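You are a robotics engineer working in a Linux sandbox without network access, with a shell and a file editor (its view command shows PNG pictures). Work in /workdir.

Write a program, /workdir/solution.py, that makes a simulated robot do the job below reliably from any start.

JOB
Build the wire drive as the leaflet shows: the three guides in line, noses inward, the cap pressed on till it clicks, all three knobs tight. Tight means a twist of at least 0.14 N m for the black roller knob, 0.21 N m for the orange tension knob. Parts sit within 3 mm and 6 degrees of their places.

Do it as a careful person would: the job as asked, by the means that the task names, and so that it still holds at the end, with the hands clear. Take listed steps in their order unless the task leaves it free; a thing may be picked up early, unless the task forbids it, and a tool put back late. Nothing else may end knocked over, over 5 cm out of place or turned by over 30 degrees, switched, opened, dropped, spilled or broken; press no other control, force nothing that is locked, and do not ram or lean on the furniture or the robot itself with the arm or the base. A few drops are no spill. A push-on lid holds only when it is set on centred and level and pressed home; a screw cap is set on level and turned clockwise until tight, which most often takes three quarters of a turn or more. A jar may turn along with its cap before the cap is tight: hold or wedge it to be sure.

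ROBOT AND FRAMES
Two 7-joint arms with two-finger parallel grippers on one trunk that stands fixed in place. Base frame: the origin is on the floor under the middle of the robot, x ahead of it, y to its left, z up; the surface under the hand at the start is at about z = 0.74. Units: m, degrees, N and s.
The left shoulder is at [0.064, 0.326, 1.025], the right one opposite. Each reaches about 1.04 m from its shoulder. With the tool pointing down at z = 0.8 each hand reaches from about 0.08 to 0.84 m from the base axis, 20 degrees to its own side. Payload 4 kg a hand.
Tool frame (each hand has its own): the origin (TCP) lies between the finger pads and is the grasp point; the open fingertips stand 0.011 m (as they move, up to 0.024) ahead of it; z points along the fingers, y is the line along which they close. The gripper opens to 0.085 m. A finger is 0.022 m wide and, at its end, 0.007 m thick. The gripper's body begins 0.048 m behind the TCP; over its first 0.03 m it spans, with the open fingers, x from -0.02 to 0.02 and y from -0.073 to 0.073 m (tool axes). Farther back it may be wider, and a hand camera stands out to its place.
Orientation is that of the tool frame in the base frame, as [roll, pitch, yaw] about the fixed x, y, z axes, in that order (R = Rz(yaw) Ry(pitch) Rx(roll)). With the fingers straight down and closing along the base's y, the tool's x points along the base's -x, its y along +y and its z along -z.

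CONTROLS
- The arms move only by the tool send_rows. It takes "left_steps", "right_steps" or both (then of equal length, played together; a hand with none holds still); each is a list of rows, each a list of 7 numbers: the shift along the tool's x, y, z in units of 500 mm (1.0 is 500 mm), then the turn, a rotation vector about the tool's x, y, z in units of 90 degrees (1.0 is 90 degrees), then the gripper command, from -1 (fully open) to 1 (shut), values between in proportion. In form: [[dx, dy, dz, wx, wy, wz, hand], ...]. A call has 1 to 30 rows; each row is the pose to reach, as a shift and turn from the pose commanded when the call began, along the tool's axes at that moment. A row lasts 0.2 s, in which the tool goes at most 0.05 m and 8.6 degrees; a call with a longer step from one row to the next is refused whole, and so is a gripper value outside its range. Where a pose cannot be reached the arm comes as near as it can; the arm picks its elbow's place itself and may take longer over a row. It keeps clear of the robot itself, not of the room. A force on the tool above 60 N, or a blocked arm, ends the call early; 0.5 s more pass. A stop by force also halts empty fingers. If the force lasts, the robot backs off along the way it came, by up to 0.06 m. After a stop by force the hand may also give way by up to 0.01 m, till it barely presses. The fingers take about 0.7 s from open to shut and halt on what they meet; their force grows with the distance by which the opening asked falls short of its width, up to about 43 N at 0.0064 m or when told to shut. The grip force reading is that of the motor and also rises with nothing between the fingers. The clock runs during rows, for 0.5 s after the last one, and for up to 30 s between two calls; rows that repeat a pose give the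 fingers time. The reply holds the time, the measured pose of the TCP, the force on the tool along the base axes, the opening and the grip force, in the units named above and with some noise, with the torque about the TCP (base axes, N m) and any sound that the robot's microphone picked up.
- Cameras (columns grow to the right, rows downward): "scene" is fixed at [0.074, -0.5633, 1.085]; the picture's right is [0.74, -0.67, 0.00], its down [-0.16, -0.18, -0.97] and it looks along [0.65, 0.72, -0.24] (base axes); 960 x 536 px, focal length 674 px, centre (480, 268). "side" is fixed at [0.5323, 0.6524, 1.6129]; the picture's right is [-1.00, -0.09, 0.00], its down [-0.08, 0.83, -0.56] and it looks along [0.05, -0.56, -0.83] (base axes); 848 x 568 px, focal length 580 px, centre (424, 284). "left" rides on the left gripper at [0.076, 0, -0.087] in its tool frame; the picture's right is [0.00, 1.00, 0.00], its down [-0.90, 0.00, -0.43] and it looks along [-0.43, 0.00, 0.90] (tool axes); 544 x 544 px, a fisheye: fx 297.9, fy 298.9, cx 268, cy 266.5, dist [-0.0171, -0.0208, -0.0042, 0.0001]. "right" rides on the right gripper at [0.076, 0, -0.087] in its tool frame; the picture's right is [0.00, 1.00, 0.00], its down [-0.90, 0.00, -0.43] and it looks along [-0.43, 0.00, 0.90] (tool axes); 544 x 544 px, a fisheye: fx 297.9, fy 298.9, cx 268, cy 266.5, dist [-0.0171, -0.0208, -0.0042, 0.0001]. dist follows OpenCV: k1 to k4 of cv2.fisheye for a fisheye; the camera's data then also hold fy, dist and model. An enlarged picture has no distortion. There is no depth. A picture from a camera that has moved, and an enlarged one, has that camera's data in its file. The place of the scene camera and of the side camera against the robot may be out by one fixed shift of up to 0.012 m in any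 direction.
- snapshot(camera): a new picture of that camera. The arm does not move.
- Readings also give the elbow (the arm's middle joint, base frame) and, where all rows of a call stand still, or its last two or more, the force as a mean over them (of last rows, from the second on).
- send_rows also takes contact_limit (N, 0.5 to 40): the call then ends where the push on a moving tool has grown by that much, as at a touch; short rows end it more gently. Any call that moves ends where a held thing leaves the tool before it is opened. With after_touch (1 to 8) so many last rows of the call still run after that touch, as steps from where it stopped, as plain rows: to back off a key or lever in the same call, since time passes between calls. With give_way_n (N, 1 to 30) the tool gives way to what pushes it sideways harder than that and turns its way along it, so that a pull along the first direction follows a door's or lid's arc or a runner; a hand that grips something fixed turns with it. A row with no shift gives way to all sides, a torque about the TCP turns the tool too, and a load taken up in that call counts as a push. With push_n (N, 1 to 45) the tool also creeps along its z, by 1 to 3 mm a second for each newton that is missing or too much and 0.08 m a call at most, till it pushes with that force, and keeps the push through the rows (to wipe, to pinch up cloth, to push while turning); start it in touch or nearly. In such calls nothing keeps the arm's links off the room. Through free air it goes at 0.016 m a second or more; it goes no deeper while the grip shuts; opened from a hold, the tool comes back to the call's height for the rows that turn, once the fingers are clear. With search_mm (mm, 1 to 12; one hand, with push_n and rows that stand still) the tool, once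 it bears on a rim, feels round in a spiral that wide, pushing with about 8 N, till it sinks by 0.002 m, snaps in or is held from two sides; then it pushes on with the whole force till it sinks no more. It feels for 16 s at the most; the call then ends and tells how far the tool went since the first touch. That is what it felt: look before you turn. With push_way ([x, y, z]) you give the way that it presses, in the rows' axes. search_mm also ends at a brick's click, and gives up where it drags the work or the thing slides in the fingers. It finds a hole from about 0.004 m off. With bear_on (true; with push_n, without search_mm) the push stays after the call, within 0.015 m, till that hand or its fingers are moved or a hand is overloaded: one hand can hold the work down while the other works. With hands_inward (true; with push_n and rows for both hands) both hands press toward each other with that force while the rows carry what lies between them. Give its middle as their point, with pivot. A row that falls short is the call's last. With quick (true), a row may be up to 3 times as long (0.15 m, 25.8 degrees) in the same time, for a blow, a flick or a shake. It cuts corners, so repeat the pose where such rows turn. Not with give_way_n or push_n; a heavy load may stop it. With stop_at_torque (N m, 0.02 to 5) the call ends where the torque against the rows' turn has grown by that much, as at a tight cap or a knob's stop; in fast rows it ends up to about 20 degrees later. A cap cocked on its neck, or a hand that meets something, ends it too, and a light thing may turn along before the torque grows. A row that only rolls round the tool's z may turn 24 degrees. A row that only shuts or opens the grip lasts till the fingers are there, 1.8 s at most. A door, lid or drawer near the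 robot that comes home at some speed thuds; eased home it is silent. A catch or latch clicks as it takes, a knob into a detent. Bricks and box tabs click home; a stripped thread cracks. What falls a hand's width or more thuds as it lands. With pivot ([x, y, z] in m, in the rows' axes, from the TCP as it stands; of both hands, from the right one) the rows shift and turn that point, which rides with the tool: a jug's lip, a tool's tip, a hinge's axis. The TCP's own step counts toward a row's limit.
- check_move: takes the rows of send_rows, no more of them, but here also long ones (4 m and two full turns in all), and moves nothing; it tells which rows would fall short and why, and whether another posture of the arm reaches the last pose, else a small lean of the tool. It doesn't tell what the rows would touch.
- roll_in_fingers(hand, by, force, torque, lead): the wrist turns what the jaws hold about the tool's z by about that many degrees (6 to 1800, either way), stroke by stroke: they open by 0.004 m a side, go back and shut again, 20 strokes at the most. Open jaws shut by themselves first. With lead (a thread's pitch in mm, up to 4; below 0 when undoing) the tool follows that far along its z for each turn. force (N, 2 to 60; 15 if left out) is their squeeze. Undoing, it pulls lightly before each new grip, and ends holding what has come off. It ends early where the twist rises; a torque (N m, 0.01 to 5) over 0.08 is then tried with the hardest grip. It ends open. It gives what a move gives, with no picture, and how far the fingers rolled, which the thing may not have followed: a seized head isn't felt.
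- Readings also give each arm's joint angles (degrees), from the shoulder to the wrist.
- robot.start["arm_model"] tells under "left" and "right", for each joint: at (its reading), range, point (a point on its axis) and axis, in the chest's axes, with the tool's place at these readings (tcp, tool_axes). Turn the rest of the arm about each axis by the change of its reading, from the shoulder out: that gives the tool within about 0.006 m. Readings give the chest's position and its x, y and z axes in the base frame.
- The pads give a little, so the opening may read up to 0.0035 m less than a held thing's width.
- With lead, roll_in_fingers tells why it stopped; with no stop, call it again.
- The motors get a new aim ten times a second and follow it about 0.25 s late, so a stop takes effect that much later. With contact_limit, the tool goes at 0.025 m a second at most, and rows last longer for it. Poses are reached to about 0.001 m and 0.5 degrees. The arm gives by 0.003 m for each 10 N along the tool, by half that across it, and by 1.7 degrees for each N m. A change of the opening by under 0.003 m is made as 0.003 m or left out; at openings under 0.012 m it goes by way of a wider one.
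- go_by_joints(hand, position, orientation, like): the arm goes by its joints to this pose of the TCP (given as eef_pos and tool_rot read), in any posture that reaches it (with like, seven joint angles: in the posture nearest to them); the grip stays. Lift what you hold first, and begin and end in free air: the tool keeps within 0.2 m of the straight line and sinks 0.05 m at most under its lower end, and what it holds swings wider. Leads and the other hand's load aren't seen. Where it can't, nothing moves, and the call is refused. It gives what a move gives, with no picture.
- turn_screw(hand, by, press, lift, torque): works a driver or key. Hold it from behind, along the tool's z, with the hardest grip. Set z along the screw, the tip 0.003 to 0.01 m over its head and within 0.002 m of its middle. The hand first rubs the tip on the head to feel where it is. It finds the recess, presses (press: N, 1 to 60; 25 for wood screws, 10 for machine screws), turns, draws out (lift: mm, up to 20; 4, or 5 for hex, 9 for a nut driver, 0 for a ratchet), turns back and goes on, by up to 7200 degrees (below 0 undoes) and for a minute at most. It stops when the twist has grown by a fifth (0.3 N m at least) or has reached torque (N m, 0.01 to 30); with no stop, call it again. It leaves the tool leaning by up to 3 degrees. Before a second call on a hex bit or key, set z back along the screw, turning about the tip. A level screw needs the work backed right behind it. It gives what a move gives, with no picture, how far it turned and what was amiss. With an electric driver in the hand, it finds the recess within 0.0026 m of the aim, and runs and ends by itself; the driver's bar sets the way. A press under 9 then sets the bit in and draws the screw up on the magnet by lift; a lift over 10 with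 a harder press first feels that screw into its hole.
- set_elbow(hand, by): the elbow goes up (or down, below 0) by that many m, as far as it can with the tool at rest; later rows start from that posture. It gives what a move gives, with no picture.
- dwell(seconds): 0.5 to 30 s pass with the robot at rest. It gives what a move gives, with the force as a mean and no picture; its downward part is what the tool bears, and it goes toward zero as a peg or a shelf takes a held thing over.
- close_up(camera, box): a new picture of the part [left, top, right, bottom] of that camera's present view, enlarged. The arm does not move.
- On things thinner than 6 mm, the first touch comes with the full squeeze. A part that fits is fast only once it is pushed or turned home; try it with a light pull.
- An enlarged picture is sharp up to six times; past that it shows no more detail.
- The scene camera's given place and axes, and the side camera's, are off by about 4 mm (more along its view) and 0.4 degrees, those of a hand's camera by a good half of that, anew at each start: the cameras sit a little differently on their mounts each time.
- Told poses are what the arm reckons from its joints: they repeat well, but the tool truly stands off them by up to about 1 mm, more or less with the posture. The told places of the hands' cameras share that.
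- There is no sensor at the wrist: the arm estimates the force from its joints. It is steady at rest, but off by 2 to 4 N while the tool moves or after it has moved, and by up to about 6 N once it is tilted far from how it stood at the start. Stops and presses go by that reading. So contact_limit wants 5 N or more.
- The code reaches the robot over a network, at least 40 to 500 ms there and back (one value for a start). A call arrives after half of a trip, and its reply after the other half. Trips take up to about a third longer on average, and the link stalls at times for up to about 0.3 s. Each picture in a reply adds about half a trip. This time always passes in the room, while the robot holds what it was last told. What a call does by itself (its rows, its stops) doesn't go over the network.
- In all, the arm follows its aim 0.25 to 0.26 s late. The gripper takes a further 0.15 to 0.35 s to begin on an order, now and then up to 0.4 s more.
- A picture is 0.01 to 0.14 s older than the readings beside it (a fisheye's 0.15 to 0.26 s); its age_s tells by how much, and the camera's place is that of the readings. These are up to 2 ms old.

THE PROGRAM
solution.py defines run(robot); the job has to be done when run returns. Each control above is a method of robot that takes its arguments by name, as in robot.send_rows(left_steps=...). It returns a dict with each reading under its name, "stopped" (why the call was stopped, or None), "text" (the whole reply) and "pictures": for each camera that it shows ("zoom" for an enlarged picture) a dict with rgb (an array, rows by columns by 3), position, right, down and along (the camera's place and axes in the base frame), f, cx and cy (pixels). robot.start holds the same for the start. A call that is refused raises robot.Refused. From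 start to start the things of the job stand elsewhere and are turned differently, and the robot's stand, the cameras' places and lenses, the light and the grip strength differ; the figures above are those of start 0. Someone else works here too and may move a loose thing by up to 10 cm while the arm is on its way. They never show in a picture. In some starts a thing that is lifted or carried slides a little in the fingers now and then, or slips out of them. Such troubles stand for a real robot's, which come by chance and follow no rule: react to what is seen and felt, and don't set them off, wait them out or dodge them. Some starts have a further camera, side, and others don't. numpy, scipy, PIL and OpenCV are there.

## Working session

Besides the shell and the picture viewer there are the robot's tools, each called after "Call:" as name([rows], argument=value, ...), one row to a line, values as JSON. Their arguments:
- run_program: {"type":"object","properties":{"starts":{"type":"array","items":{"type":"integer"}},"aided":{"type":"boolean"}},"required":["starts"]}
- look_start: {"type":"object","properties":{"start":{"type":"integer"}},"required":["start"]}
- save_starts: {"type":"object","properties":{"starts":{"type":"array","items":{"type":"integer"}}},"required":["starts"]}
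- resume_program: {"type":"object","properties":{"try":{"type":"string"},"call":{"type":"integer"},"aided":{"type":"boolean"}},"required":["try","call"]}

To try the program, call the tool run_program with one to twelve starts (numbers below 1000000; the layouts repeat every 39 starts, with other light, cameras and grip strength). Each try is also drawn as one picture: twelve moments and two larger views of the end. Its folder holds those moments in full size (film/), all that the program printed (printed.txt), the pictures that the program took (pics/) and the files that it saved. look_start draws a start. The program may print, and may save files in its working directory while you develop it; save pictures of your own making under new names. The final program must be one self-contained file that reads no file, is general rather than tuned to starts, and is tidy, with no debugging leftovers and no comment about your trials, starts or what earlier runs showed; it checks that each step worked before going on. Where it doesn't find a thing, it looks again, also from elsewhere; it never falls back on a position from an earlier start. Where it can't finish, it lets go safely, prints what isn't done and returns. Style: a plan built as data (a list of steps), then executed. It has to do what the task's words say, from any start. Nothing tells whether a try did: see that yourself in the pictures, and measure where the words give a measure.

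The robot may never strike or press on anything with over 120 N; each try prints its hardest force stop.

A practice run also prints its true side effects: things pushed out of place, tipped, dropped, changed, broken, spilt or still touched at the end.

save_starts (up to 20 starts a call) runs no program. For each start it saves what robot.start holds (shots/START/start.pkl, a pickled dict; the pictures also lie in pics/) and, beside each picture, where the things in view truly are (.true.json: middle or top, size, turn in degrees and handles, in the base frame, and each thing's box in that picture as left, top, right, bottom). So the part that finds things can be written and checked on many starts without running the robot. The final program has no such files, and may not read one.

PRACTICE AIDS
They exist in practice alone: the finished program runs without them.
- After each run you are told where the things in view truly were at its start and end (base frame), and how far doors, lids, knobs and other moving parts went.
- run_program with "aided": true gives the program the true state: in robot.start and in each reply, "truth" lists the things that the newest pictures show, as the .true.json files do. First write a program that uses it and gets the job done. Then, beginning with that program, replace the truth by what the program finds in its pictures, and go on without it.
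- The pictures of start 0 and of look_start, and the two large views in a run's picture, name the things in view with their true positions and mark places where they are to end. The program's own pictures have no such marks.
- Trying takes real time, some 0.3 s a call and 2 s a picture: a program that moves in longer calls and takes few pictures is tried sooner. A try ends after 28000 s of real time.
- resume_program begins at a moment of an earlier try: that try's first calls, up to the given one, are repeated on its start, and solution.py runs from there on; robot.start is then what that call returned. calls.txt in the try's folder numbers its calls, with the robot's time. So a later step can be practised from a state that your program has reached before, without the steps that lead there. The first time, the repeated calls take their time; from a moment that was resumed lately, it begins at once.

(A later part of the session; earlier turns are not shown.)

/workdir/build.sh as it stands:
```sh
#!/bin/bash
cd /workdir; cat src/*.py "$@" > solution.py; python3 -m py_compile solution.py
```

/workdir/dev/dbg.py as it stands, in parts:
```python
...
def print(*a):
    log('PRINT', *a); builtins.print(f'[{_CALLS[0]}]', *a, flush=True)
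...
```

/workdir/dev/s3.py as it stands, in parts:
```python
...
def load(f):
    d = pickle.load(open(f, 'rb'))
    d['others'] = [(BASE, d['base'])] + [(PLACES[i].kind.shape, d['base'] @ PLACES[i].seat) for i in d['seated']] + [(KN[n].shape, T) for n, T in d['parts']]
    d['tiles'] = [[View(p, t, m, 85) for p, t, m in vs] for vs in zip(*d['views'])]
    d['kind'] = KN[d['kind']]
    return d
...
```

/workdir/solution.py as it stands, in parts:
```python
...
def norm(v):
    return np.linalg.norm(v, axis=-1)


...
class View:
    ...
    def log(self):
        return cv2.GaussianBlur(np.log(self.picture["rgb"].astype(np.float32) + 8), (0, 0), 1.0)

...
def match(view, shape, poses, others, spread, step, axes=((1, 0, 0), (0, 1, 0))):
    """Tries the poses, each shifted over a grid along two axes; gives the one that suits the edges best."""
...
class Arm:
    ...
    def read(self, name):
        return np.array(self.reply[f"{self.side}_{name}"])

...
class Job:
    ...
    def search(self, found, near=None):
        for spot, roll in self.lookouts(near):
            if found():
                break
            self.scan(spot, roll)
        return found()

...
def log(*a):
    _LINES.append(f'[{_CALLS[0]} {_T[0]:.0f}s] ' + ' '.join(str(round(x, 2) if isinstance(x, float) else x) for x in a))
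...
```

```bash
cd /workdir && grep -nE 'TAKE|PRINT|HUNT|RESCUE|SET DOWN|EXAMINED|FREE' runs/030_start234/log.txt | sed -n '5,45p' | cut -c1-300
```

```text
95:[214 287s] TAKE black drive gear [798.22 180.22] 2.89 left 10 Grip(heading=0, width=22, low=12.5, high=21, x=0.0, y=0.0, axial=False) rolls -19.3 -49.92
108:[242 319s] TAKE grooved feed roller [696.27 192.46] 0.99 left 0 Grip(heading=0, width=38, low=2.5, high=11, x=0.0, y=0.0, axial=False) rolls -77.8 -46.22
121:[269 348s] TAKE grooved feed roller [895.72 293.56] 8.6 left 30 Grip(heading=0, width=38, low=2.5, high=11, x=0.0, y=0.0, axial=False) rolls 24.1 -126.66
124:[276 362s] PRINT seat the grooved feed roller: the fingers did not close on it as they should
125:[276 362s] FREE HAND [885.5 294.  766.8] 0.0 None
126:[278 368s] HUNT grooved feed roller [array([895.72, 293.56, 740.  ])]
146:[362 440s] EXAMINED grooved feed roller 12 0.45 lean 123.84 [ 673.72 -106.36  829.09] TRUE [(362, [981, 302, 746], 0)]
147:[362 440s] HUNTED grooved feed roller 123.84 [ 673.72 -106.36  829.09] TRUE [(362, [981, 302, 746], 0)]
148:[362 440s] RESCUE grooved feed roller 8 5.58 right Grip(heading=0, width=38, low=2.5, high=11, x=0.0, y=0.0, axial=False) -30 slants 26.41 30.0 [  7.25  51.14   0.    71.46  31.87  53.45 101.21] [ 44.51  69.04   0.    47.39 -14.69  90.02  27.02] to lean 0.0
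150:[371 487s] PRINT seat the grooved feed roller: the fingers did not close on it as they should
151:[371 487s] FREE HAND [ 672.4 -119.6  842.5] 0.0 None
152:[373 490s] HUNT grooved feed roller [array([ 674.08, -101.39,  825.75])]
165:[419 514s] EXAMINED grooved feed roller 12 0.53 lean 72.72 [662.87  70.85 832.46] TRUE [(419, [981, 302, 746], 0)]
172:[437 572s] EXAMINED grooved feed roller 1 0.17 lean 84.53 [ 522.82 -211.7   759.43] TRUE [(437, [981, 302, 746], 0)]
173:[437 572s] HUNTED grooved feed roller 72.72 [662.87  70.85 832.46] TRUE [(437, [981, 302, 746], 0)]
174:[437 572s] RESCUE grooved feed roller 8 9.05 left Grip(heading=0, width=38, low=1, high=9.5, x=0.0, y=0.0, axial=False) -45 slants 27.72 45.0 [ -9.41  55.26   0.    61.95 -31.02  64.17 -99.83] [-13.43  56.81   0.    92.37 -61.8   53.33  39.69] to lean 0.0
176:[451 622s] PRINT seat the grooved feed roller: the fingers did not close on it as they should
177:[451 622s] FREE HAND [664.2  83.8 846.6] 0.0 None
178:[453 626s] HUNT grooved feed roller [array([662.36,  65.15, 830.68])]
188:[500 650s] EXAMINED grooved feed roller 12 0.37 lean 50.88 [657.39 -76.51 847.02] TRUE [(500, [981, 302, 746], 0)]
193:[513 699s] HUNTED grooved feed roller 50.88 [657.39 -76.51 847.02] TRUE [(513, [981, 302, 746], 0)]
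194:[513 699s] RESCUE grooved feed roller 8 6.94 right Grip(heading=0, width=38, low=2.5, high=11, x=0.0, y=0.0, axial=False) -15 slants 36.43 15.0 [ 5.16 53.66  0.   68.48 41.75 62.93 90.35] [37.16 59.08  0.   64.79 -2.14 71.01  6.88] to lean 0.0
196:[524 739s] PRINT seat the grooved feed roller: the fingers did not close on it as they should
197:[524 739s] FREE HAND [656.  -92.3 857.9] 0.0 None
198:[526 742s] HUNT grooved feed roller [array([657.7 , -71.87, 843.24])]
210:[574 768s] EXAMINED grooved feed roller 12 0.35 lean 85.79 [721.94 -39.61 853.95] TRUE [(574, [981, 302, 746], 0)]
219:[593 828s] EXAMINED grooved feed roller 1 0.17 lean 92.53 [ 513.72 -216.62  784.54] TRUE [(593, [981, 302, 746], 0)]
223:[610 856s] HUNTED grooved feed roller 85.79 [721.94 -39.61 853.95] TRUE [(610, [981, 302, 746], 0)]
224:[610 856s] RESCUE grooved feed roller 8 15.38 left Grip(heading=0, width=38, low=1, high=9.5, x=0.0, y=0.0, axial=False) 135 slants 56.03 45.0 [-48.81  61.55   0.    66.6   71.26  55.39  79.14] [-13.82  56.8    0.    92.39 -62.07  53.14  39.8 ] to lean 180.0
226:[622 894s] PRINT seat the grooved feed roller: the fingers did not close on it as they should
227:[622 894s] FREE HAND [711.2 -27.8 868.1] 9.2 None
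228:[624 898s] HUNT grooved feed roller [array([715.98, -39.19, 853.51])]
239:[674 925s] EXAMINED grooved feed roller 12 0.33 lean 71.03 [614.26  24.68 832.92] TRUE [(674, [981, 302, 746], 0)]
245:[698 987s] HUNTED grooved feed roller 71.03 [614.26  24.68 832.92] TRUE [(698, [981, 302, 746], 0)]
246:[698 987s] RESCUE grooved feed roller 8 12.06 right Grip(heading=0, width=38, low=2.5, high=11, x=0.0, y=0.0, axial=False) -45 slants 26.03 45.0 [ 42.23  45.36   0.    82.89 -31.66  37.69 -69.94] [ 51.26  78.88   0.    33.76 -27.1  103.69  36.48] to lean 0.0
248:[708 1030s] PRINT seat the grooved feed roller: the fingers did not close on it as they should
249:[708 1030s] FREE HAND [600.   26.1 847.7] 0.0 None
250:[710 1034s] HUNT grooved feed roller [array([619.91,  24.21, 830.97])]
264:[756 1056s] EXAMINED grooved feed roller 12 0.47 lean 55.63 [689.22 -91.7  831.9 ] TRUE [(756, [981, 302, 746], 0)]
272:[780 1120s] EXAMINED grooved feed roller 1 0.2 lean 92.45 [ 517.47 -221.    759.21] TRUE [(780, [981, 302, 746], 0)]
273:[780 1120s] HUNTED grooved feed roller 55.63 [689.22 -91.7  831.9 ] TRUE [(780, [981, 302, 746], 0)]
```

```bash
cd /workdir && awk '/^\[(5[5-9][0-9]|6[0-9][0-9]|70[0-9]) /' runs/030_start253/log.txt | grep -vE 'identify|SCAN' | cut -c1-330
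```

```text
[550 1100s]   base sight_base 0.73 [-0.09  0.43 -0.    0.   -0.   -0.15] v0550_base
[550 1100s] REACH white centre guide left 0 5.16
[551 1100s]   check_seat white centre guide 0.82 123 [ 0.48  0.15 -0.    0.    0.   -0.39] depth 0.35 v0551_check_seat
[551 1100s] TAKE red pressure bridge [551.31 -76.02] 0.96 left 0 Grip(heading=90, width=10.5, low=10.5, high=19, x=0.0, y=0.0, axial=False) rolls 95.67 3.12
[554 1106s]   take red pressure bridge 0.9 452 [-0.17  0.53  0.    0.    0.    0.01] depth 0.18 v0554_take
[556 1110s]   move {'contact_limit': 8} [-1.03 -0.11 -0.2  -0.08  0.42  0.2 ] [-2.4  0.4 -0.5] 
[561 1115s]   grasped 10.0 10.5
[562 1115s]   take red pressure bridge 0.87 332 [ 0.42 -0.06 -0.    0.    0.    0.56] depth 0.58 v0562_take
[562 1115s]   gripped 10.0 30.5 [-0.02  0.29 -0.8   0.16  0.27 -0.56] ('true', array([ -0.77, -16.35,  23.99]), 0)
[564 1119s] LOST red pressure bridge [550.3 -74.7 913. ] 11 base [622.83 184.86]
[564 1119s]   call send_rows heard thud stopped in row 6 (left hand): the held thing left the tool; the commanded pose is now the measured one {} [585.3  51.5 913.4] [ 30.7  44.8   6.3  63.8  -4.8  71.6 -50.9] [-2.9 -0.5 -1.8]
[564 1119s] PRINT seat the red pressure bridge: the left hand was stopped in row 6 (left hand): the held thing left the tool; the commanded pose is now the measured one
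[564 1119s] FREE HAND [585.3  51.5 913.4] 0.0 red pressure bridge
[566 1121s] HUNT red pressure bridge [array([585.3,  51.5, 913.4]), array([551.31, -76.02, 740.  ])]
[570 1127s] FELL [('red pressure bridge', array([566.,  28., 750.]), 0)]
[580 1148s]   fallen? red pressure bridge [571.92  21.11 750.  ] 0.83 lean 1.12 [571.4   20.74 750.5 ] f0580_571_21 31 s
[580 1148s] EXAMINED red pressure bridge 1 0.83 lean 1.12 [571.4   20.74 750.5 ] TRUE [(580, [566, 28, 750], 0)]
[580 1148s] HUNTED red pressure bridge 0.0 [571.92  21.11 750.  ] TRUE [(580, [566, 28, 750], 0)]
[583 1182s]   base sight_base 0.72 [ 0.05 -0.03 -0.    0.   -0.    0.02] v0583_base
[583 1182s] REACH white centre guide left 0 5.69
[584 1182s]   check_seat white centre guide 0.8 123 [ 0.38 -0.05 -0.    0.    0.   -0.08] depth 0.65 v0584_check_seat
[584 1182s] TAKE red pressure bridge [576.22  15.  ] 0.66 left 0 Grip(heading=90, width=10.5, low=10.5, high=19, x=0.0, y=0.0, axial=False) rolls 66.49 3.15
[587 1187s]   take red pressure bridge 0.89 452 [-0.31 -0.67 -0.    0.   -0.    0.02] depth 0.23 v0587_take
[589 1191s]   move {'contact_limit': 8} [-0.3   0.47  0.3  -0.3  -0.09  0.2 ] [-1.7  1.  -2.9] 
[596 1198s]   grasped 10.0 10.5
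[597 1198s]   take red pressure bridge 0.86 333 [-0.32 -0.57 -0.    0.   -0.    0.15] depth 0.49 v0597_take
[597 1198s]   gripped 10.0 31.0 [ 0.53  0.4   0.9  -0.18 -0.09 -0.15] ('true', array([ -1.55, -15.92,  25.57]), 0)
[601 1204s]   base sight_base 0.8 [ 0.04 -0.03 -0.   -0.    0.    0.08] v0601_base
[602 1204s]   hold-fit [ 0.01 -0.05  0.27  0.15  0.23 -0.07] depth 0.25 0.78 10.0 v0602_hold ('true', array([  0.16, -16.08,  25.04]), 0)
[602 1204s]   hold-fit [ 0.02 -0.04  0.24  0.12  0.26 -0.09] depth 0.22 0.78 10.0 v0602_hold ('true', array([  0.16, -16.08,  25.04]), 0)
[607 1211s]   move {'contact_limit': 10} [ 0.64 -0.12  8.99  0.53 -0.2  -0.03] [-2.7  0.1 -2.4] stopped in row 10 (left hand): the force on the tool changed
[608 1228s]   call send_rows heard None None {} [625.6 204.5 875.7] [11.8 44.  -1.1 73.   0.8 61.7 -2.9] z of: [210.0, -210.0]
[609 1229s]   move {'contact_limit': 10} [ 0.    0.1   1.49 -0.1   0.02 -0.  ] [ 6.4 -3.1  7.2] 
[610 1229s]   hold-fit [ 0.   -0.09 -0.39  0.59 -0.53 -0.17] depth 0.53 0.8 10.0 v0610_hold ('true', array([  0.1 , -15.88,  24.63]), 1)
[610 1229s]   hold-fit [ 0.01 -0.09 -0.4   0.6  -0.54 -0.17] depth 0.55 0.8 10.0 v0610_hold ('true', array([  0.1 , -15.88,  24.63]), 1)
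[613 1233s]   check_seat red pressure bridge 0.81 418 [-0.32 -0.01 -0.    0.   -0.   -0.09] depth 0.98 v0613_check_seat
[613 1233s] TAKE orange tension knob [ 495.77 -363.89] 2.09 right 0 Grip(heading=18, width=28.5, low=18, high=34, x=0.0, y=0.0, axial=False) rolls -42.8 -122.28
[619 1244s]   take orange tension knob 0.89 106 [ 1.5  -2.27  0.    0.    0.    0.39] depth -1.97 v0619_take
[621 1248s]   move {'contact_limit': 8} [-0.06  0.07  0.04 -0.14  0.15  0.17] [ 1.  -0.8  0.8] 
[623 1250s]   grasped 28.5 28.5
[624 1250s]   take orange tension knob 0.79 112 [-0.12  0.25 -0.   -0.    0.    0.2 ] depth 0.84 v0624_take
[624 1250s]   gripped 28.5 30.4 [ 0.06 -0.18  0.24 -0.13  0.08 -0.2 ] ('true', array([-0.32,  0.25, 24.8 ]), 0)
[624 1250s] SET DOWN [440.     0.   781.56]
[630 1262s]   move {'contact_limit': 8} [ 0.    0.1  12.94  0.1   0.01 -0.29] [ 1.1 -1.7  2.3] stopped in row 11 (right hand): the force on the tool change
[632 1266s] TAKE orange tension knob [440.03   0.45] 0.62 left 0 Grip(heading=18, width=28.5, low=18, high=34, x=0.0, y=0.0, axial=False) rolls -4.45 72.06
[638 1279s]   take orange tension knob 0.84 107 [-0.77 -0.83  0.    0.   -0.   -3.04] depth -0.29 v0638_take
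[640 1283s]   move {'contact_limit': 8} [-0.66 -0.22  0.04  0.07  0.07 -0.07] [-1.9 -0.4 -1.5] 
[646 1289s]   grasped 28.5 28.5
[647 1289s]   take orange tension knob 0.78 112 [-0.4 -0.  -0.   0.   0.   0.4] depth 0.27 v0647_take
[647 1289s]   gripped 28.5 30.9 [ 0.29 -0.02  0.44 -0.2  -0.11 -0.4 ] ('true', array([ 0.13,  0.1 , 25.  ]), 0)
[648 1292s] LOST orange tension knob [438.9  -0.8 782. ] 6 base [622.93 184.8 ]
[648 1292s]   call send_rows heard thud stopped in row 6 (left hand): the held thing left the tool; the commanded pose is now the measured one {} [438.7   0.2 920. ] [ 30.5  33.7 -16.9  85.8  10.6  61.9  -1.6] [-0.6 -0.7 -1. ]
[648 1292s] PRINT seat the orange tension knob: the left hand was stopped in row 6 (left hand): the held thing left the tool; the commanded pose is now the measured one
[648 1292s] FREE HAND [438.7   0.2 920. ] 0.0 orange tension knob
[650 1294s] HUNT orange tension knob [array([438.7,   0.2, 920. ]), array([440.03,   0.45, 740.  ])]
[654 1298s] FELL [('orange tension knob', array([513., -46., 754.]), 90)]
[667 1319s]   fallen? orange tension knob [519.3  -48.46 750.  ] 0.7 lean 89.74 [513.75 -45.6  753.45] f0667_519_-48 10 s
[667 1319s] EXAMINED orange tension knob 1 0.7 lean 89.74 [513.75 -45.6  753.45] TRUE [(667, [513, -46, 754], 90)]
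[667 1319s] HUNTED orange tension knob 89.74 [513.75 -45.6  753.45] TRUE [(667, [513, -46, 754], 90)]
[667 1319s] RESCUE orange tension knob 8 2.98 right Grip(heading=0, width=28.5, low=16, high=28, x=0.0, y=0.0, axial=False) -45 slants 44.82 45.0 [ 12.44  70.96   0.    52.74  32.24  89.41 136.73] [ 19.22  68.67   0.    56.81  32.39  88.04 -38.09] to lean 0.0
[672 1346s]   call go_by_joints heard None None {} [ 331.  -478.2 1000.4] [-23.9   3.5   5.4 111.9  -0.4  64.9 -89.1] [ 1.2 -1.1  0.8]
[676 1360s]   move {'contact_limit': 8} [ 0.52  0.29 -0.17  0.1   0.09 -0.09] [-0.5 -0.3  2. ] 
[681 1366s]   grasped 28.1 28.5
[682 1369s]   move {'contact_limit': 15} [-0.38 -0.75  0.1  -0.    0.    0.  ] [-0.7 -0.6  0.9] 
[682 1369s] SET DOWN [482.59  -7.27 776.54]
[683 1370s] LOST orange tension knob [554.5 -77.3 799.8] 5 base [622.93 184.8 ]
[683 1370s]   call send_rows heard thud, thud stopped in row 5 (right hand): the held thing left the tool; the commanded pose is now the measured one {} [554.9 -76.9 914.6] [ -0.7  68.2 -40.5  40.3  -1.5 102.  113.7] [-0.8 -0.9  0.9]
[683 1370s] PRINT seat the orange tension knob: the right hand was stopped in row 5 (right hand): the held thing left the tool; the commanded pose is now the measured one
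[683 1370s] FREE HAND [554.9 -76.9 914.6] 0.0 orange tension knob
[684 1372s]   call send_rows heard thud None {} [555.  -76.9 914.7] [ -0.7  68.3 -40.5  40.2  -1.6 102.1 113.7] [-1.  -0.9  0.9]
[685 1373s] HUNT orange tension knob [array([554.9, -76.9, 914.6]), array([500.68, -34.73, 753.37])]
[690 1382s] FELL [('orange tension knob', array([207.,  40.,  60.]), 90)]
[693 1385s] FELL [('orange tension knob', array([207.,  40.,  60.]), 90)]
```

```bash
cd /workdir && sed -n '121,146p' runs/030_start234/log.txt | cut -c1-260; ls runs/030_start234/pics | sed -n '60,90p' | tr '\n' ' '
```

```text
[269 348s] TAKE grooved feed roller [895.72 293.56] 8.6 left 30 Grip(heading=0, width=38, low=2.5, high=11, x=0.0, y=0.0, axial=False) rolls 24.1 -126.66
[272 356s]   take grooved feed roller 0.85 263 [-2.69  1.44 -0.   -0.   -0.    0.  ] depth 0.07 v0272_take
[274 360s]   move {'contact_limit': 8} [-0.5   0.25 -0.07  0.09  0.02  0.35] [-0.9 -0.1  1.4] 
[276 362s] PRINT seat the grooved feed roller: the fingers did not close on it as they should
[276 362s] FREE HAND [885.5 294.  766.8] 0.0 None
[278 368s] HUNT grooved feed roller [array([895.72, 293.56, 740.  ])]
[283 373s] SCAN (array([895.72, 293.56]), 0) 8 False
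[287 377s] SCAN ((800, 200), 0) 8 False
[292 383s] SCAN ((800, 470), 0) 8 False
[295 387s] SCAN ((570, 190), 0) 8 False
[298 391s] SCAN ((760, -50), 0) 8 False
[304 399s] SCAN ((550, 470), 0) 8 False
[308 405s] SCAN ((570, -50), 0) 8 False
[315 416s] SCAN ((790, -320), 0) 8 False
[318 420s] SCAN ((550, -320), 0) 8 False
[362 440s]   fallen? grooved feed roller [671.44  57.17 848.62] 0.36 lean 50.41 [664.71  51.28 844.3 ] f0362_671_57 4 s
[362 440s]   fallen? grooved feed roller [719.3   53.51 848.62] 0.37 lean 72.43 [707.56  79.34 831.78] f0362_719_53 4 s
[362 440s]   fallen? grooved feed roller [667.77   9.31 848.62] 0.23 lean 81.75 [647.43   3.35 856.91] f0362_667_9 4 s
[362 440s]   fallen? grooved feed roller [715.63   5.65 848.62] 0.34 lean 85.9 [725.66   3.51 855.15] f0362_715_5 4 s
[362 440s]   fallen? grooved feed roller [616.25 -34.88 848.62] 0.34 lean 94.86 [592.34 -55.99 835.1 ] f0362_616_-34 4 s
[362 440s]   fallen? grooved feed roller [664.11 -38.55 848.62] 0.24 lean 94.44 [654.06 -29.92 855.88] f0362_664_-38 4 s
[362 440s]   fallen? grooved feed roller [711.97 -42.21 848.62] 0.34 lean 85.98 [722.67 -40.17 852.7 ] f0362_711_-42 3 s
[362 440s]   fallen? grooved feed roller [612.58 -82.74 848.62] 0.32 lean 95.23 [592.26 -54.5  835.74] f0362_612_-82 3 s
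[362 440s]   fallen? grooved feed roller [660.44 -86.41 848.62] 0.28 lean 98.69 [ 671.47 -110.32  834.4 ] f0362_660_-86 3 s
[362 440s]   fallen? grooved feed roller [708.3  -90.07 848.62] 0.45 lean 123.84 [ 673.72 -106.36  829.09] f0362_708_-90 4 s
[362 440s] EXAMINED grooved feed roller 12 0.45 lean 123.84 [ 673.72 -106.36  829.09] TRUE [(362, [981, 302, 746], 0)]
068_zoom.png 073_zoom.json 073_zoom.png 077_zoom.json 077_zoom.png 082_zoom.json 082_zoom.png 096_zoom.json 096_zoom.png 1005_left.json 1005_left.png 1009_zoom.json 1009_zoom.png 1010_zoom.json 1010_zoom.png 1011_zoom.json 1011_zoom.png 1012_zoom.json 1012_zoom.png 1013_zoom.json 1013_zoom.png 1014_zoom.json 1014_zoom.png 1015_zoom.json 1015_zoom.png 1016_zoom.json 1016_zoom.png 1017_zoom.json 1017_zoom.png 1018_zoom.json 1018_zoom.png 
```

```bash
cd /workdir && ls runs/030_start234/pics | grep -E '^(27[0-9]|28[0-9]|29[0-3])_' | tr '\n' ' '; python3 - <<'E'
import cv2,numpy as np,glob
fs=[f for n in (272,283,287,292) for f in glob.glob(f'/workdir/runs/030_start234/pics/{n}_*.png')]
print(fs)
ims=[cv2.resize(cv2.imread(f),(640,640),interpolation=cv2.INTER_CUBIC) for f in fs[:4]]
cv2.imwrite('/workdir/pics/t.png',np.vstack([np.hstack(ims[:2]),np.hstack(ims[2:4])]))
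E
```

```text
274_zoom.json 274_zoom.png 277_zoom.json 277_zoom.png 283_zoom.json 283_zoom.png 291_zoom.json 291_zoom.png ['/workdir/runs/030_start234/pics/283_zoom.png']Traceback (most recent call last):
  File "<stdin>", line 5, in <module>
    return _nx.concatenate(arrs, 1, dtype=dtype, casting=casting)
           ~~~~~~~~~~~~~~~^^^^^^^^^^^^^^^^^^^^^^^^^^^^^^^^^^^^^^^
ValueError: need at least one array to concatenate
```

View /workdir/pics/t.png

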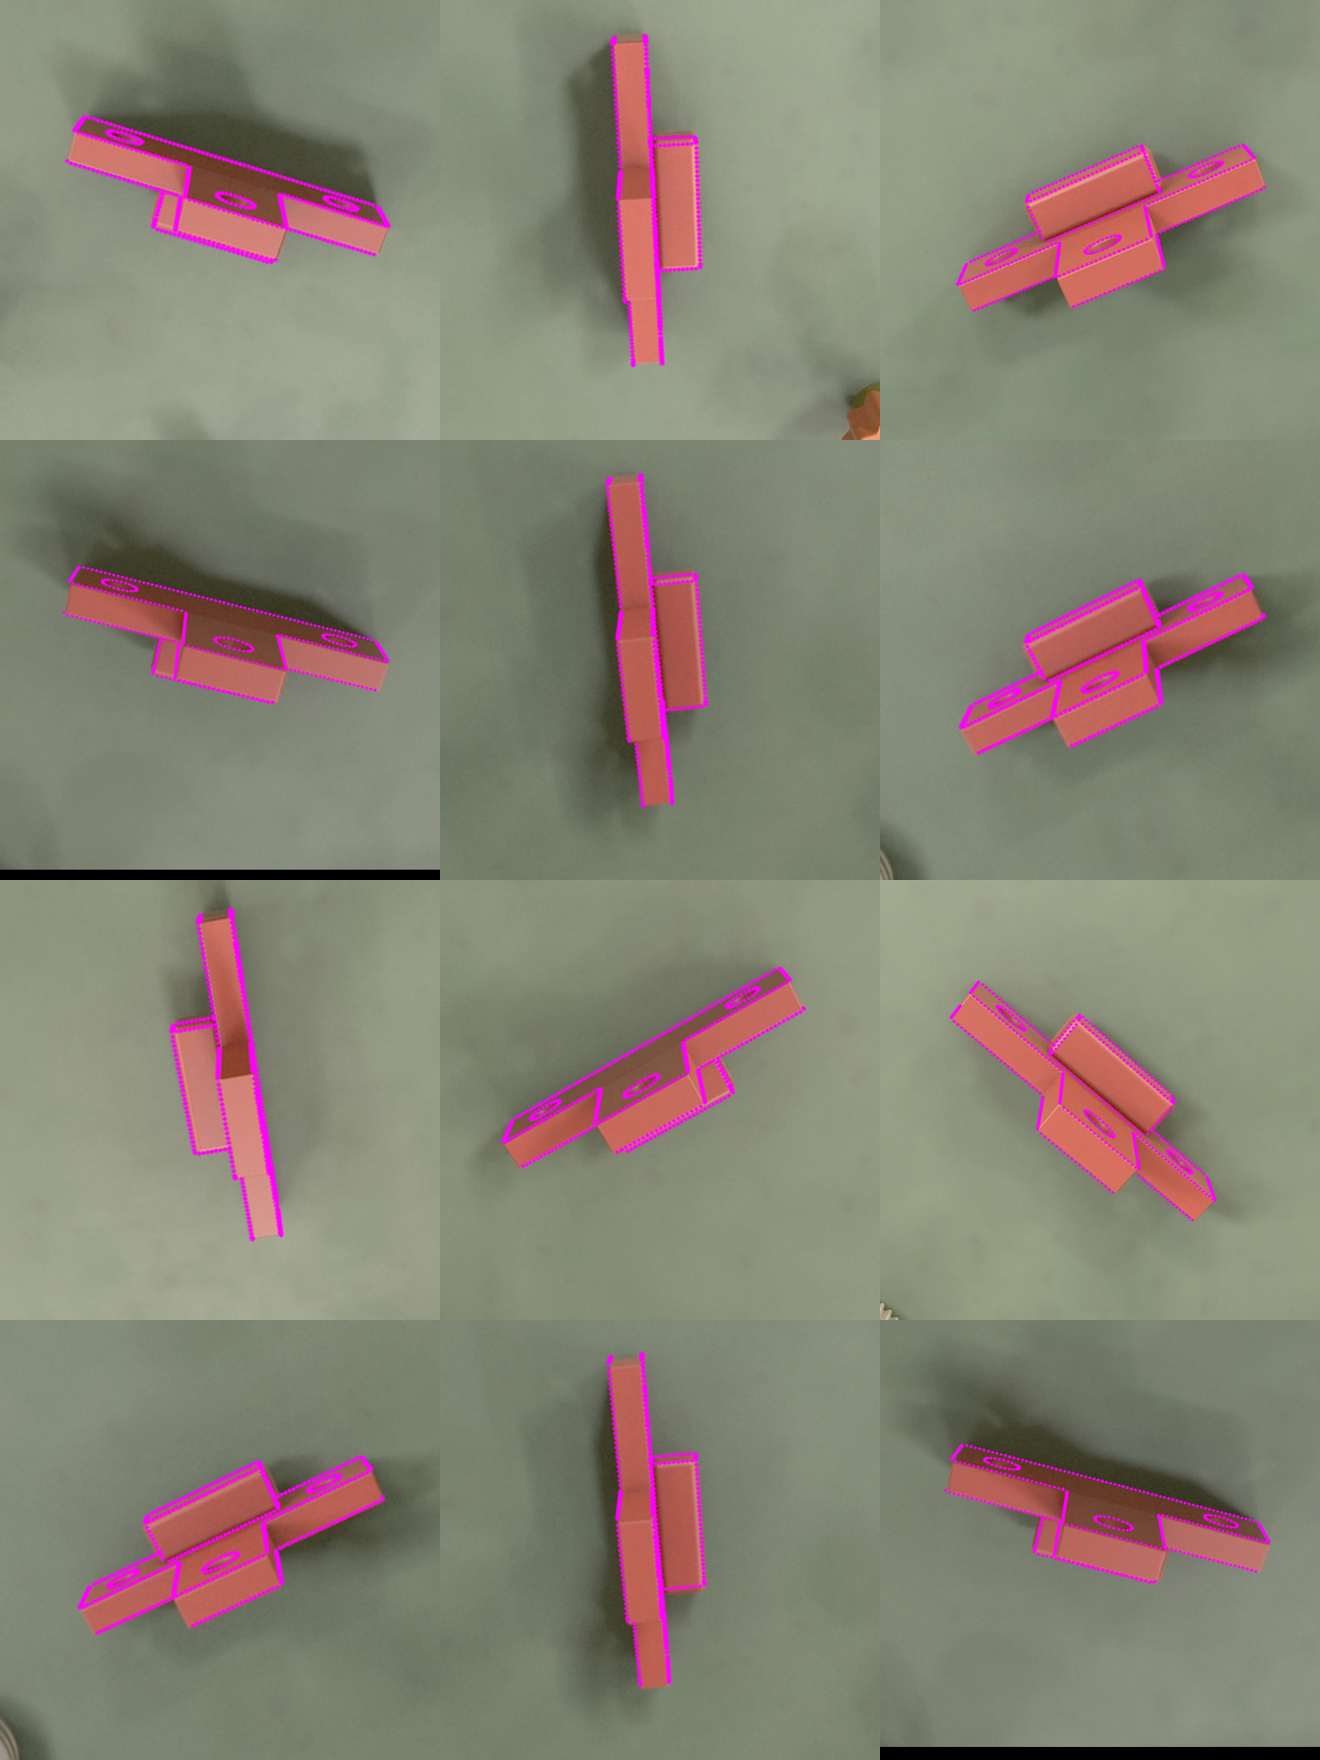

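```bash
cd /workdir && python3 - <<'E'
import cv2,numpy as np,glob,json,os
fs=sorted(glob.glob('/workdir/runs/030_start234/pics/*_left.json'),key=lambda f:int(os.path.basename(f).split('_')[0]))
sel=[]
for f in fs:
    n=int(os.path.basename(f).split('_')[0])
    if 200<n<330:
        j=json.load(open(f)); print(n,np.round(j['position'],3)); sel.append(f)
ims=[cv2.resize(cv2.imread(f.replace('.json','.png')),(760,760),interpolation=cv2.INTER_CUBIC) for f in sel[:2]]
cv2.imwrite('/workdir/pics/t2.png',np.hstack(ims))
E
```

```text
321 [0.796 0.298 1.087]
325 [0.786 0.203 1.087]
```

View /workdir/pics/t2.png

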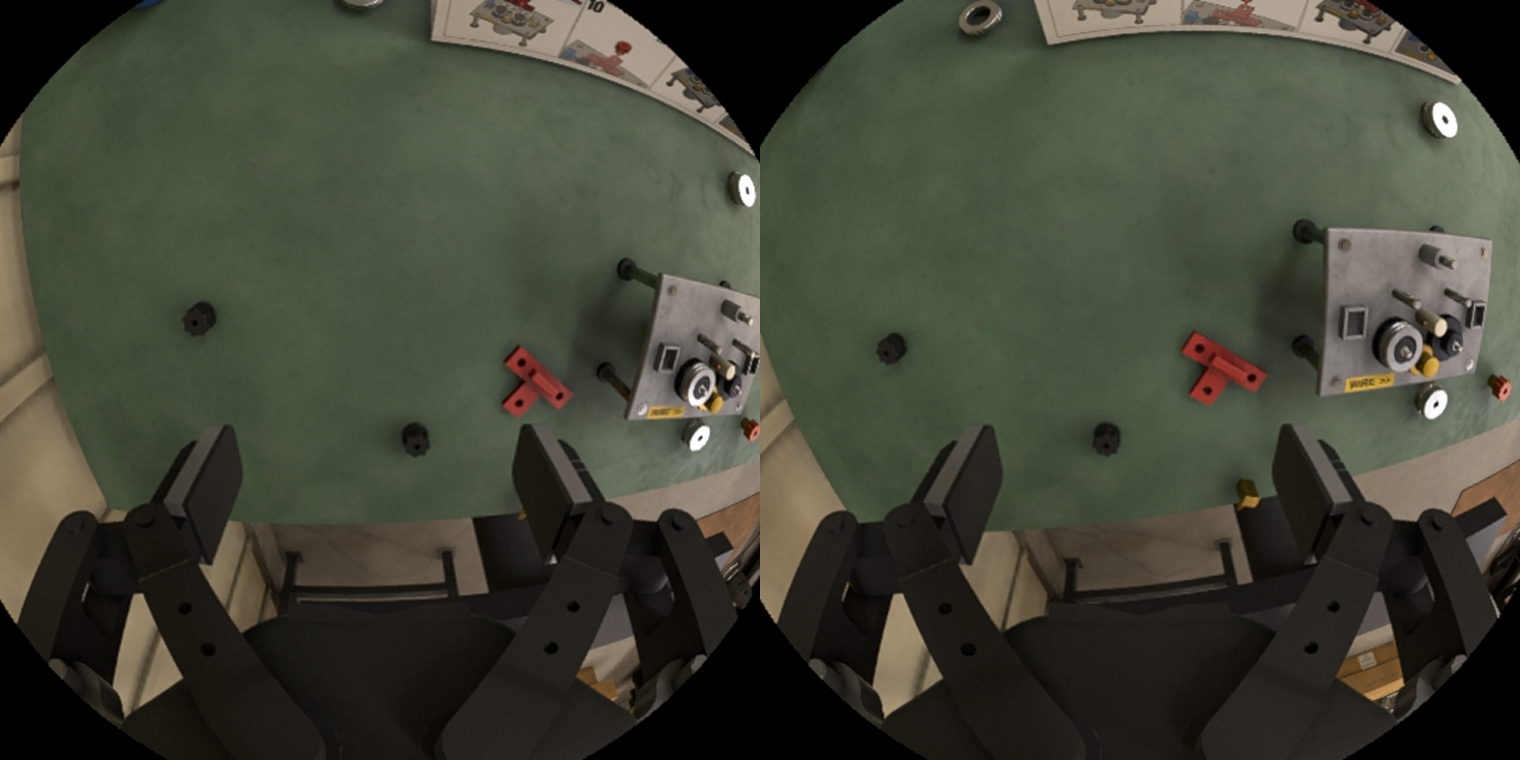

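```bash
cd /workdir && cat > dev/drops.py <<'E'
import re,glob,numpy as np
for f in sorted(glob.glob('/workdir/runs/0[123]*_start*/log.txt')):
    if 'inject' in open(f.replace('log.txt','solution.py')).read().lower(): continue
    L=open(f).read().split('\n')
    for i,l in enumerate(L):
        m=re.match(r'\[(\d+) (\d+)s\] LOST (.*?) \[(.*?)\] (\d+) base \[(.*?)\]',l)
        if not m: continue
        a=np.array(m[4].split(),float); base=np.array(m[6].split(),float)
        s=re.search(r'row (\d+).*?\{\} \[(.*?)\]',L[i+1])
        if not s: continue
        b=np.array(s[2].split(),float)
        fell=None
        for k in L[i+1:i+25]:
            q=re.search(r'FELL \[\(.*?array\(\[(.*?)\]\), (\d+)',k)
            if q: fell=np.array(q[1].split(','),float),q[2]; break
        print(f.split('/')[3][:12],m[3][-14:].ljust(14),'row',s[1],'/',m[5],'UP ' if abs(b[2]-a[2])>30 else 'ACR', 'z %d->%d'%(a[2],b[2]),'moved %3d'%np.linalg.norm((b-a)[:2]), 'to base %3d'%np.linalg.norm(b[:2]-base), ('rolled %3d z %d tilt %s'%(np.linalg.norm(fell[0][:2]-b[:2]),fell[0][2],fell[1])) if fell else '')
E
python3 dev/drops.py
```

```text
014_start13 brass pinion   row 6 / 6 UP  z 766->904 moved   0 to base 188 rolled   1 z 745 tilt 0
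014_start13 brass pinion   row 6 / 6 UP  z 766->894 moved   1 to base 189 rolled  10 z 745 tilt 0
014_start2 ressure roller row 4 / 6 UP  z 774->850 moved   1 to base 164 rolled 186 z 751 tilt 0
014_start2 ressure roller row 5 / 6 UP  z 775->881 moved   0 to base 349 rolled  24 z 751 tilt 0
014_start8 ue inlet guide row 15 / 23 ACR z 916->916 moved 155 to base 210 rolled 108 z 751 tilt 35
015_start13 brass pinion   row 8 / 8 ACR z 905->903 moved 223 to base  35 rolled  65 z 823 tilt 180
015_start16 ack drive gear row 4 / 6 UP  z 776->852 moved   0 to base 281 rolled 103 z 751 tilt 0
020_start42 e centre guide row 4 / 22 ACR z 915->915 moved  30 to base 266 rolled  20 z 755 tilt 0
020_start42 ressure roller row 6 / 6 UP  z 775->903 moved   0 to base 414 rolled 365 z 751 tilt 0
020_start43 brass pinion   row 5 / 8 ACR z 903->904 moved 131 to base  93 rolled  38 z 745 tilt 0
020_start50 brass pinion   row 5 / 6 UP  z 766->871 moved   0 to base 149 rolled  29 z 745 tilt 0
020_start50 ressure roller row 5 / 6 UP  z 774->886 moved   0 to base 229 rolled 264 z 829 tilt 0
020_start51 ressure roller row 6 / 6 UP  z 775->914 moved   1 to base 210 rolled 243 z 829 tilt 0
027_start156 ack drive gear row 5 / 6 UP  z 776->881 moved   0 to base 418 rolled  21 z 751 tilt 0
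027_start156 s outlet guide row 6 / 12 ACR z 915->915 moved 129 to base 127 rolled  52 z 756 tilt 0
027_start163 s outlet guide row 6 / 6 UP  z 778->916 moved   0 to base 279 rolled  42 z 756 tilt 90
027_start163 e tension knob row 5 / 6 UP  z 781->876 moved   0 to base 289 rolled  13 z 754 tilt 90
027_start171 ressure roller row 6 / 10 ACR z 912->913 moved 177 to base 165 rolled  42 z 751 tilt 0
029_start199 ed feed roller row 4 / 5 UP  z 798->869 moved   0 to base 369 rolled   7 z 746 tilt 0
030_start237 ack drive gear row 6 / 6 UP  z 777->898 moved   0 to base 473 rolled   9 z 751 tilt 0
030_start237 ack drive gear row 4 / 6 UP  z 776->851 moved   0 to base 163 rolled 307 z 751 tilt 0
030_start237 ressure roller row 4 / 6 UP  z 774->856 moved   0 to base 415 rolled 366 z 751 tilt 0
030_start237 s outlet guide row 6 / 6 UP  z 778->906 moved   0 to base 269 rolled   9 z 756 tilt 0
030_start240 ed feed roller row 6 / 6 UP  z 765->886 moved   0 to base 361 rolled  19 z 746 tilt 0
030_start241 ed feed roller row 4 / 6 UP  z 764->841 moved   0 to base 265 rolled   0 z 746 tilt 0
030_start249 e centre guide row 2 / 2 UP  z 915->878 moved   1 to base   1 rolled  12 z 825 tilt 90
030_start249 ue inlet guide row 7 / 13 ACR z 916->916 moved 137 to base  96 rolled  49 z 756 tilt 0
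030_start253 ressure bridge row 6 / 11 ACR z 913->913 moved 130 to base 138 rolled  30 z 750 tilt 0
030_start253 e tension knob row 6 / 6 UP  z 782->920 moved   1 to base 260 rolled  87 z 754 tilt 90
030_start253 e tension knob row 5 / 5 UP  z 799->914 moved   0 to base 270 rolled 367 z 60 tilt 90
```

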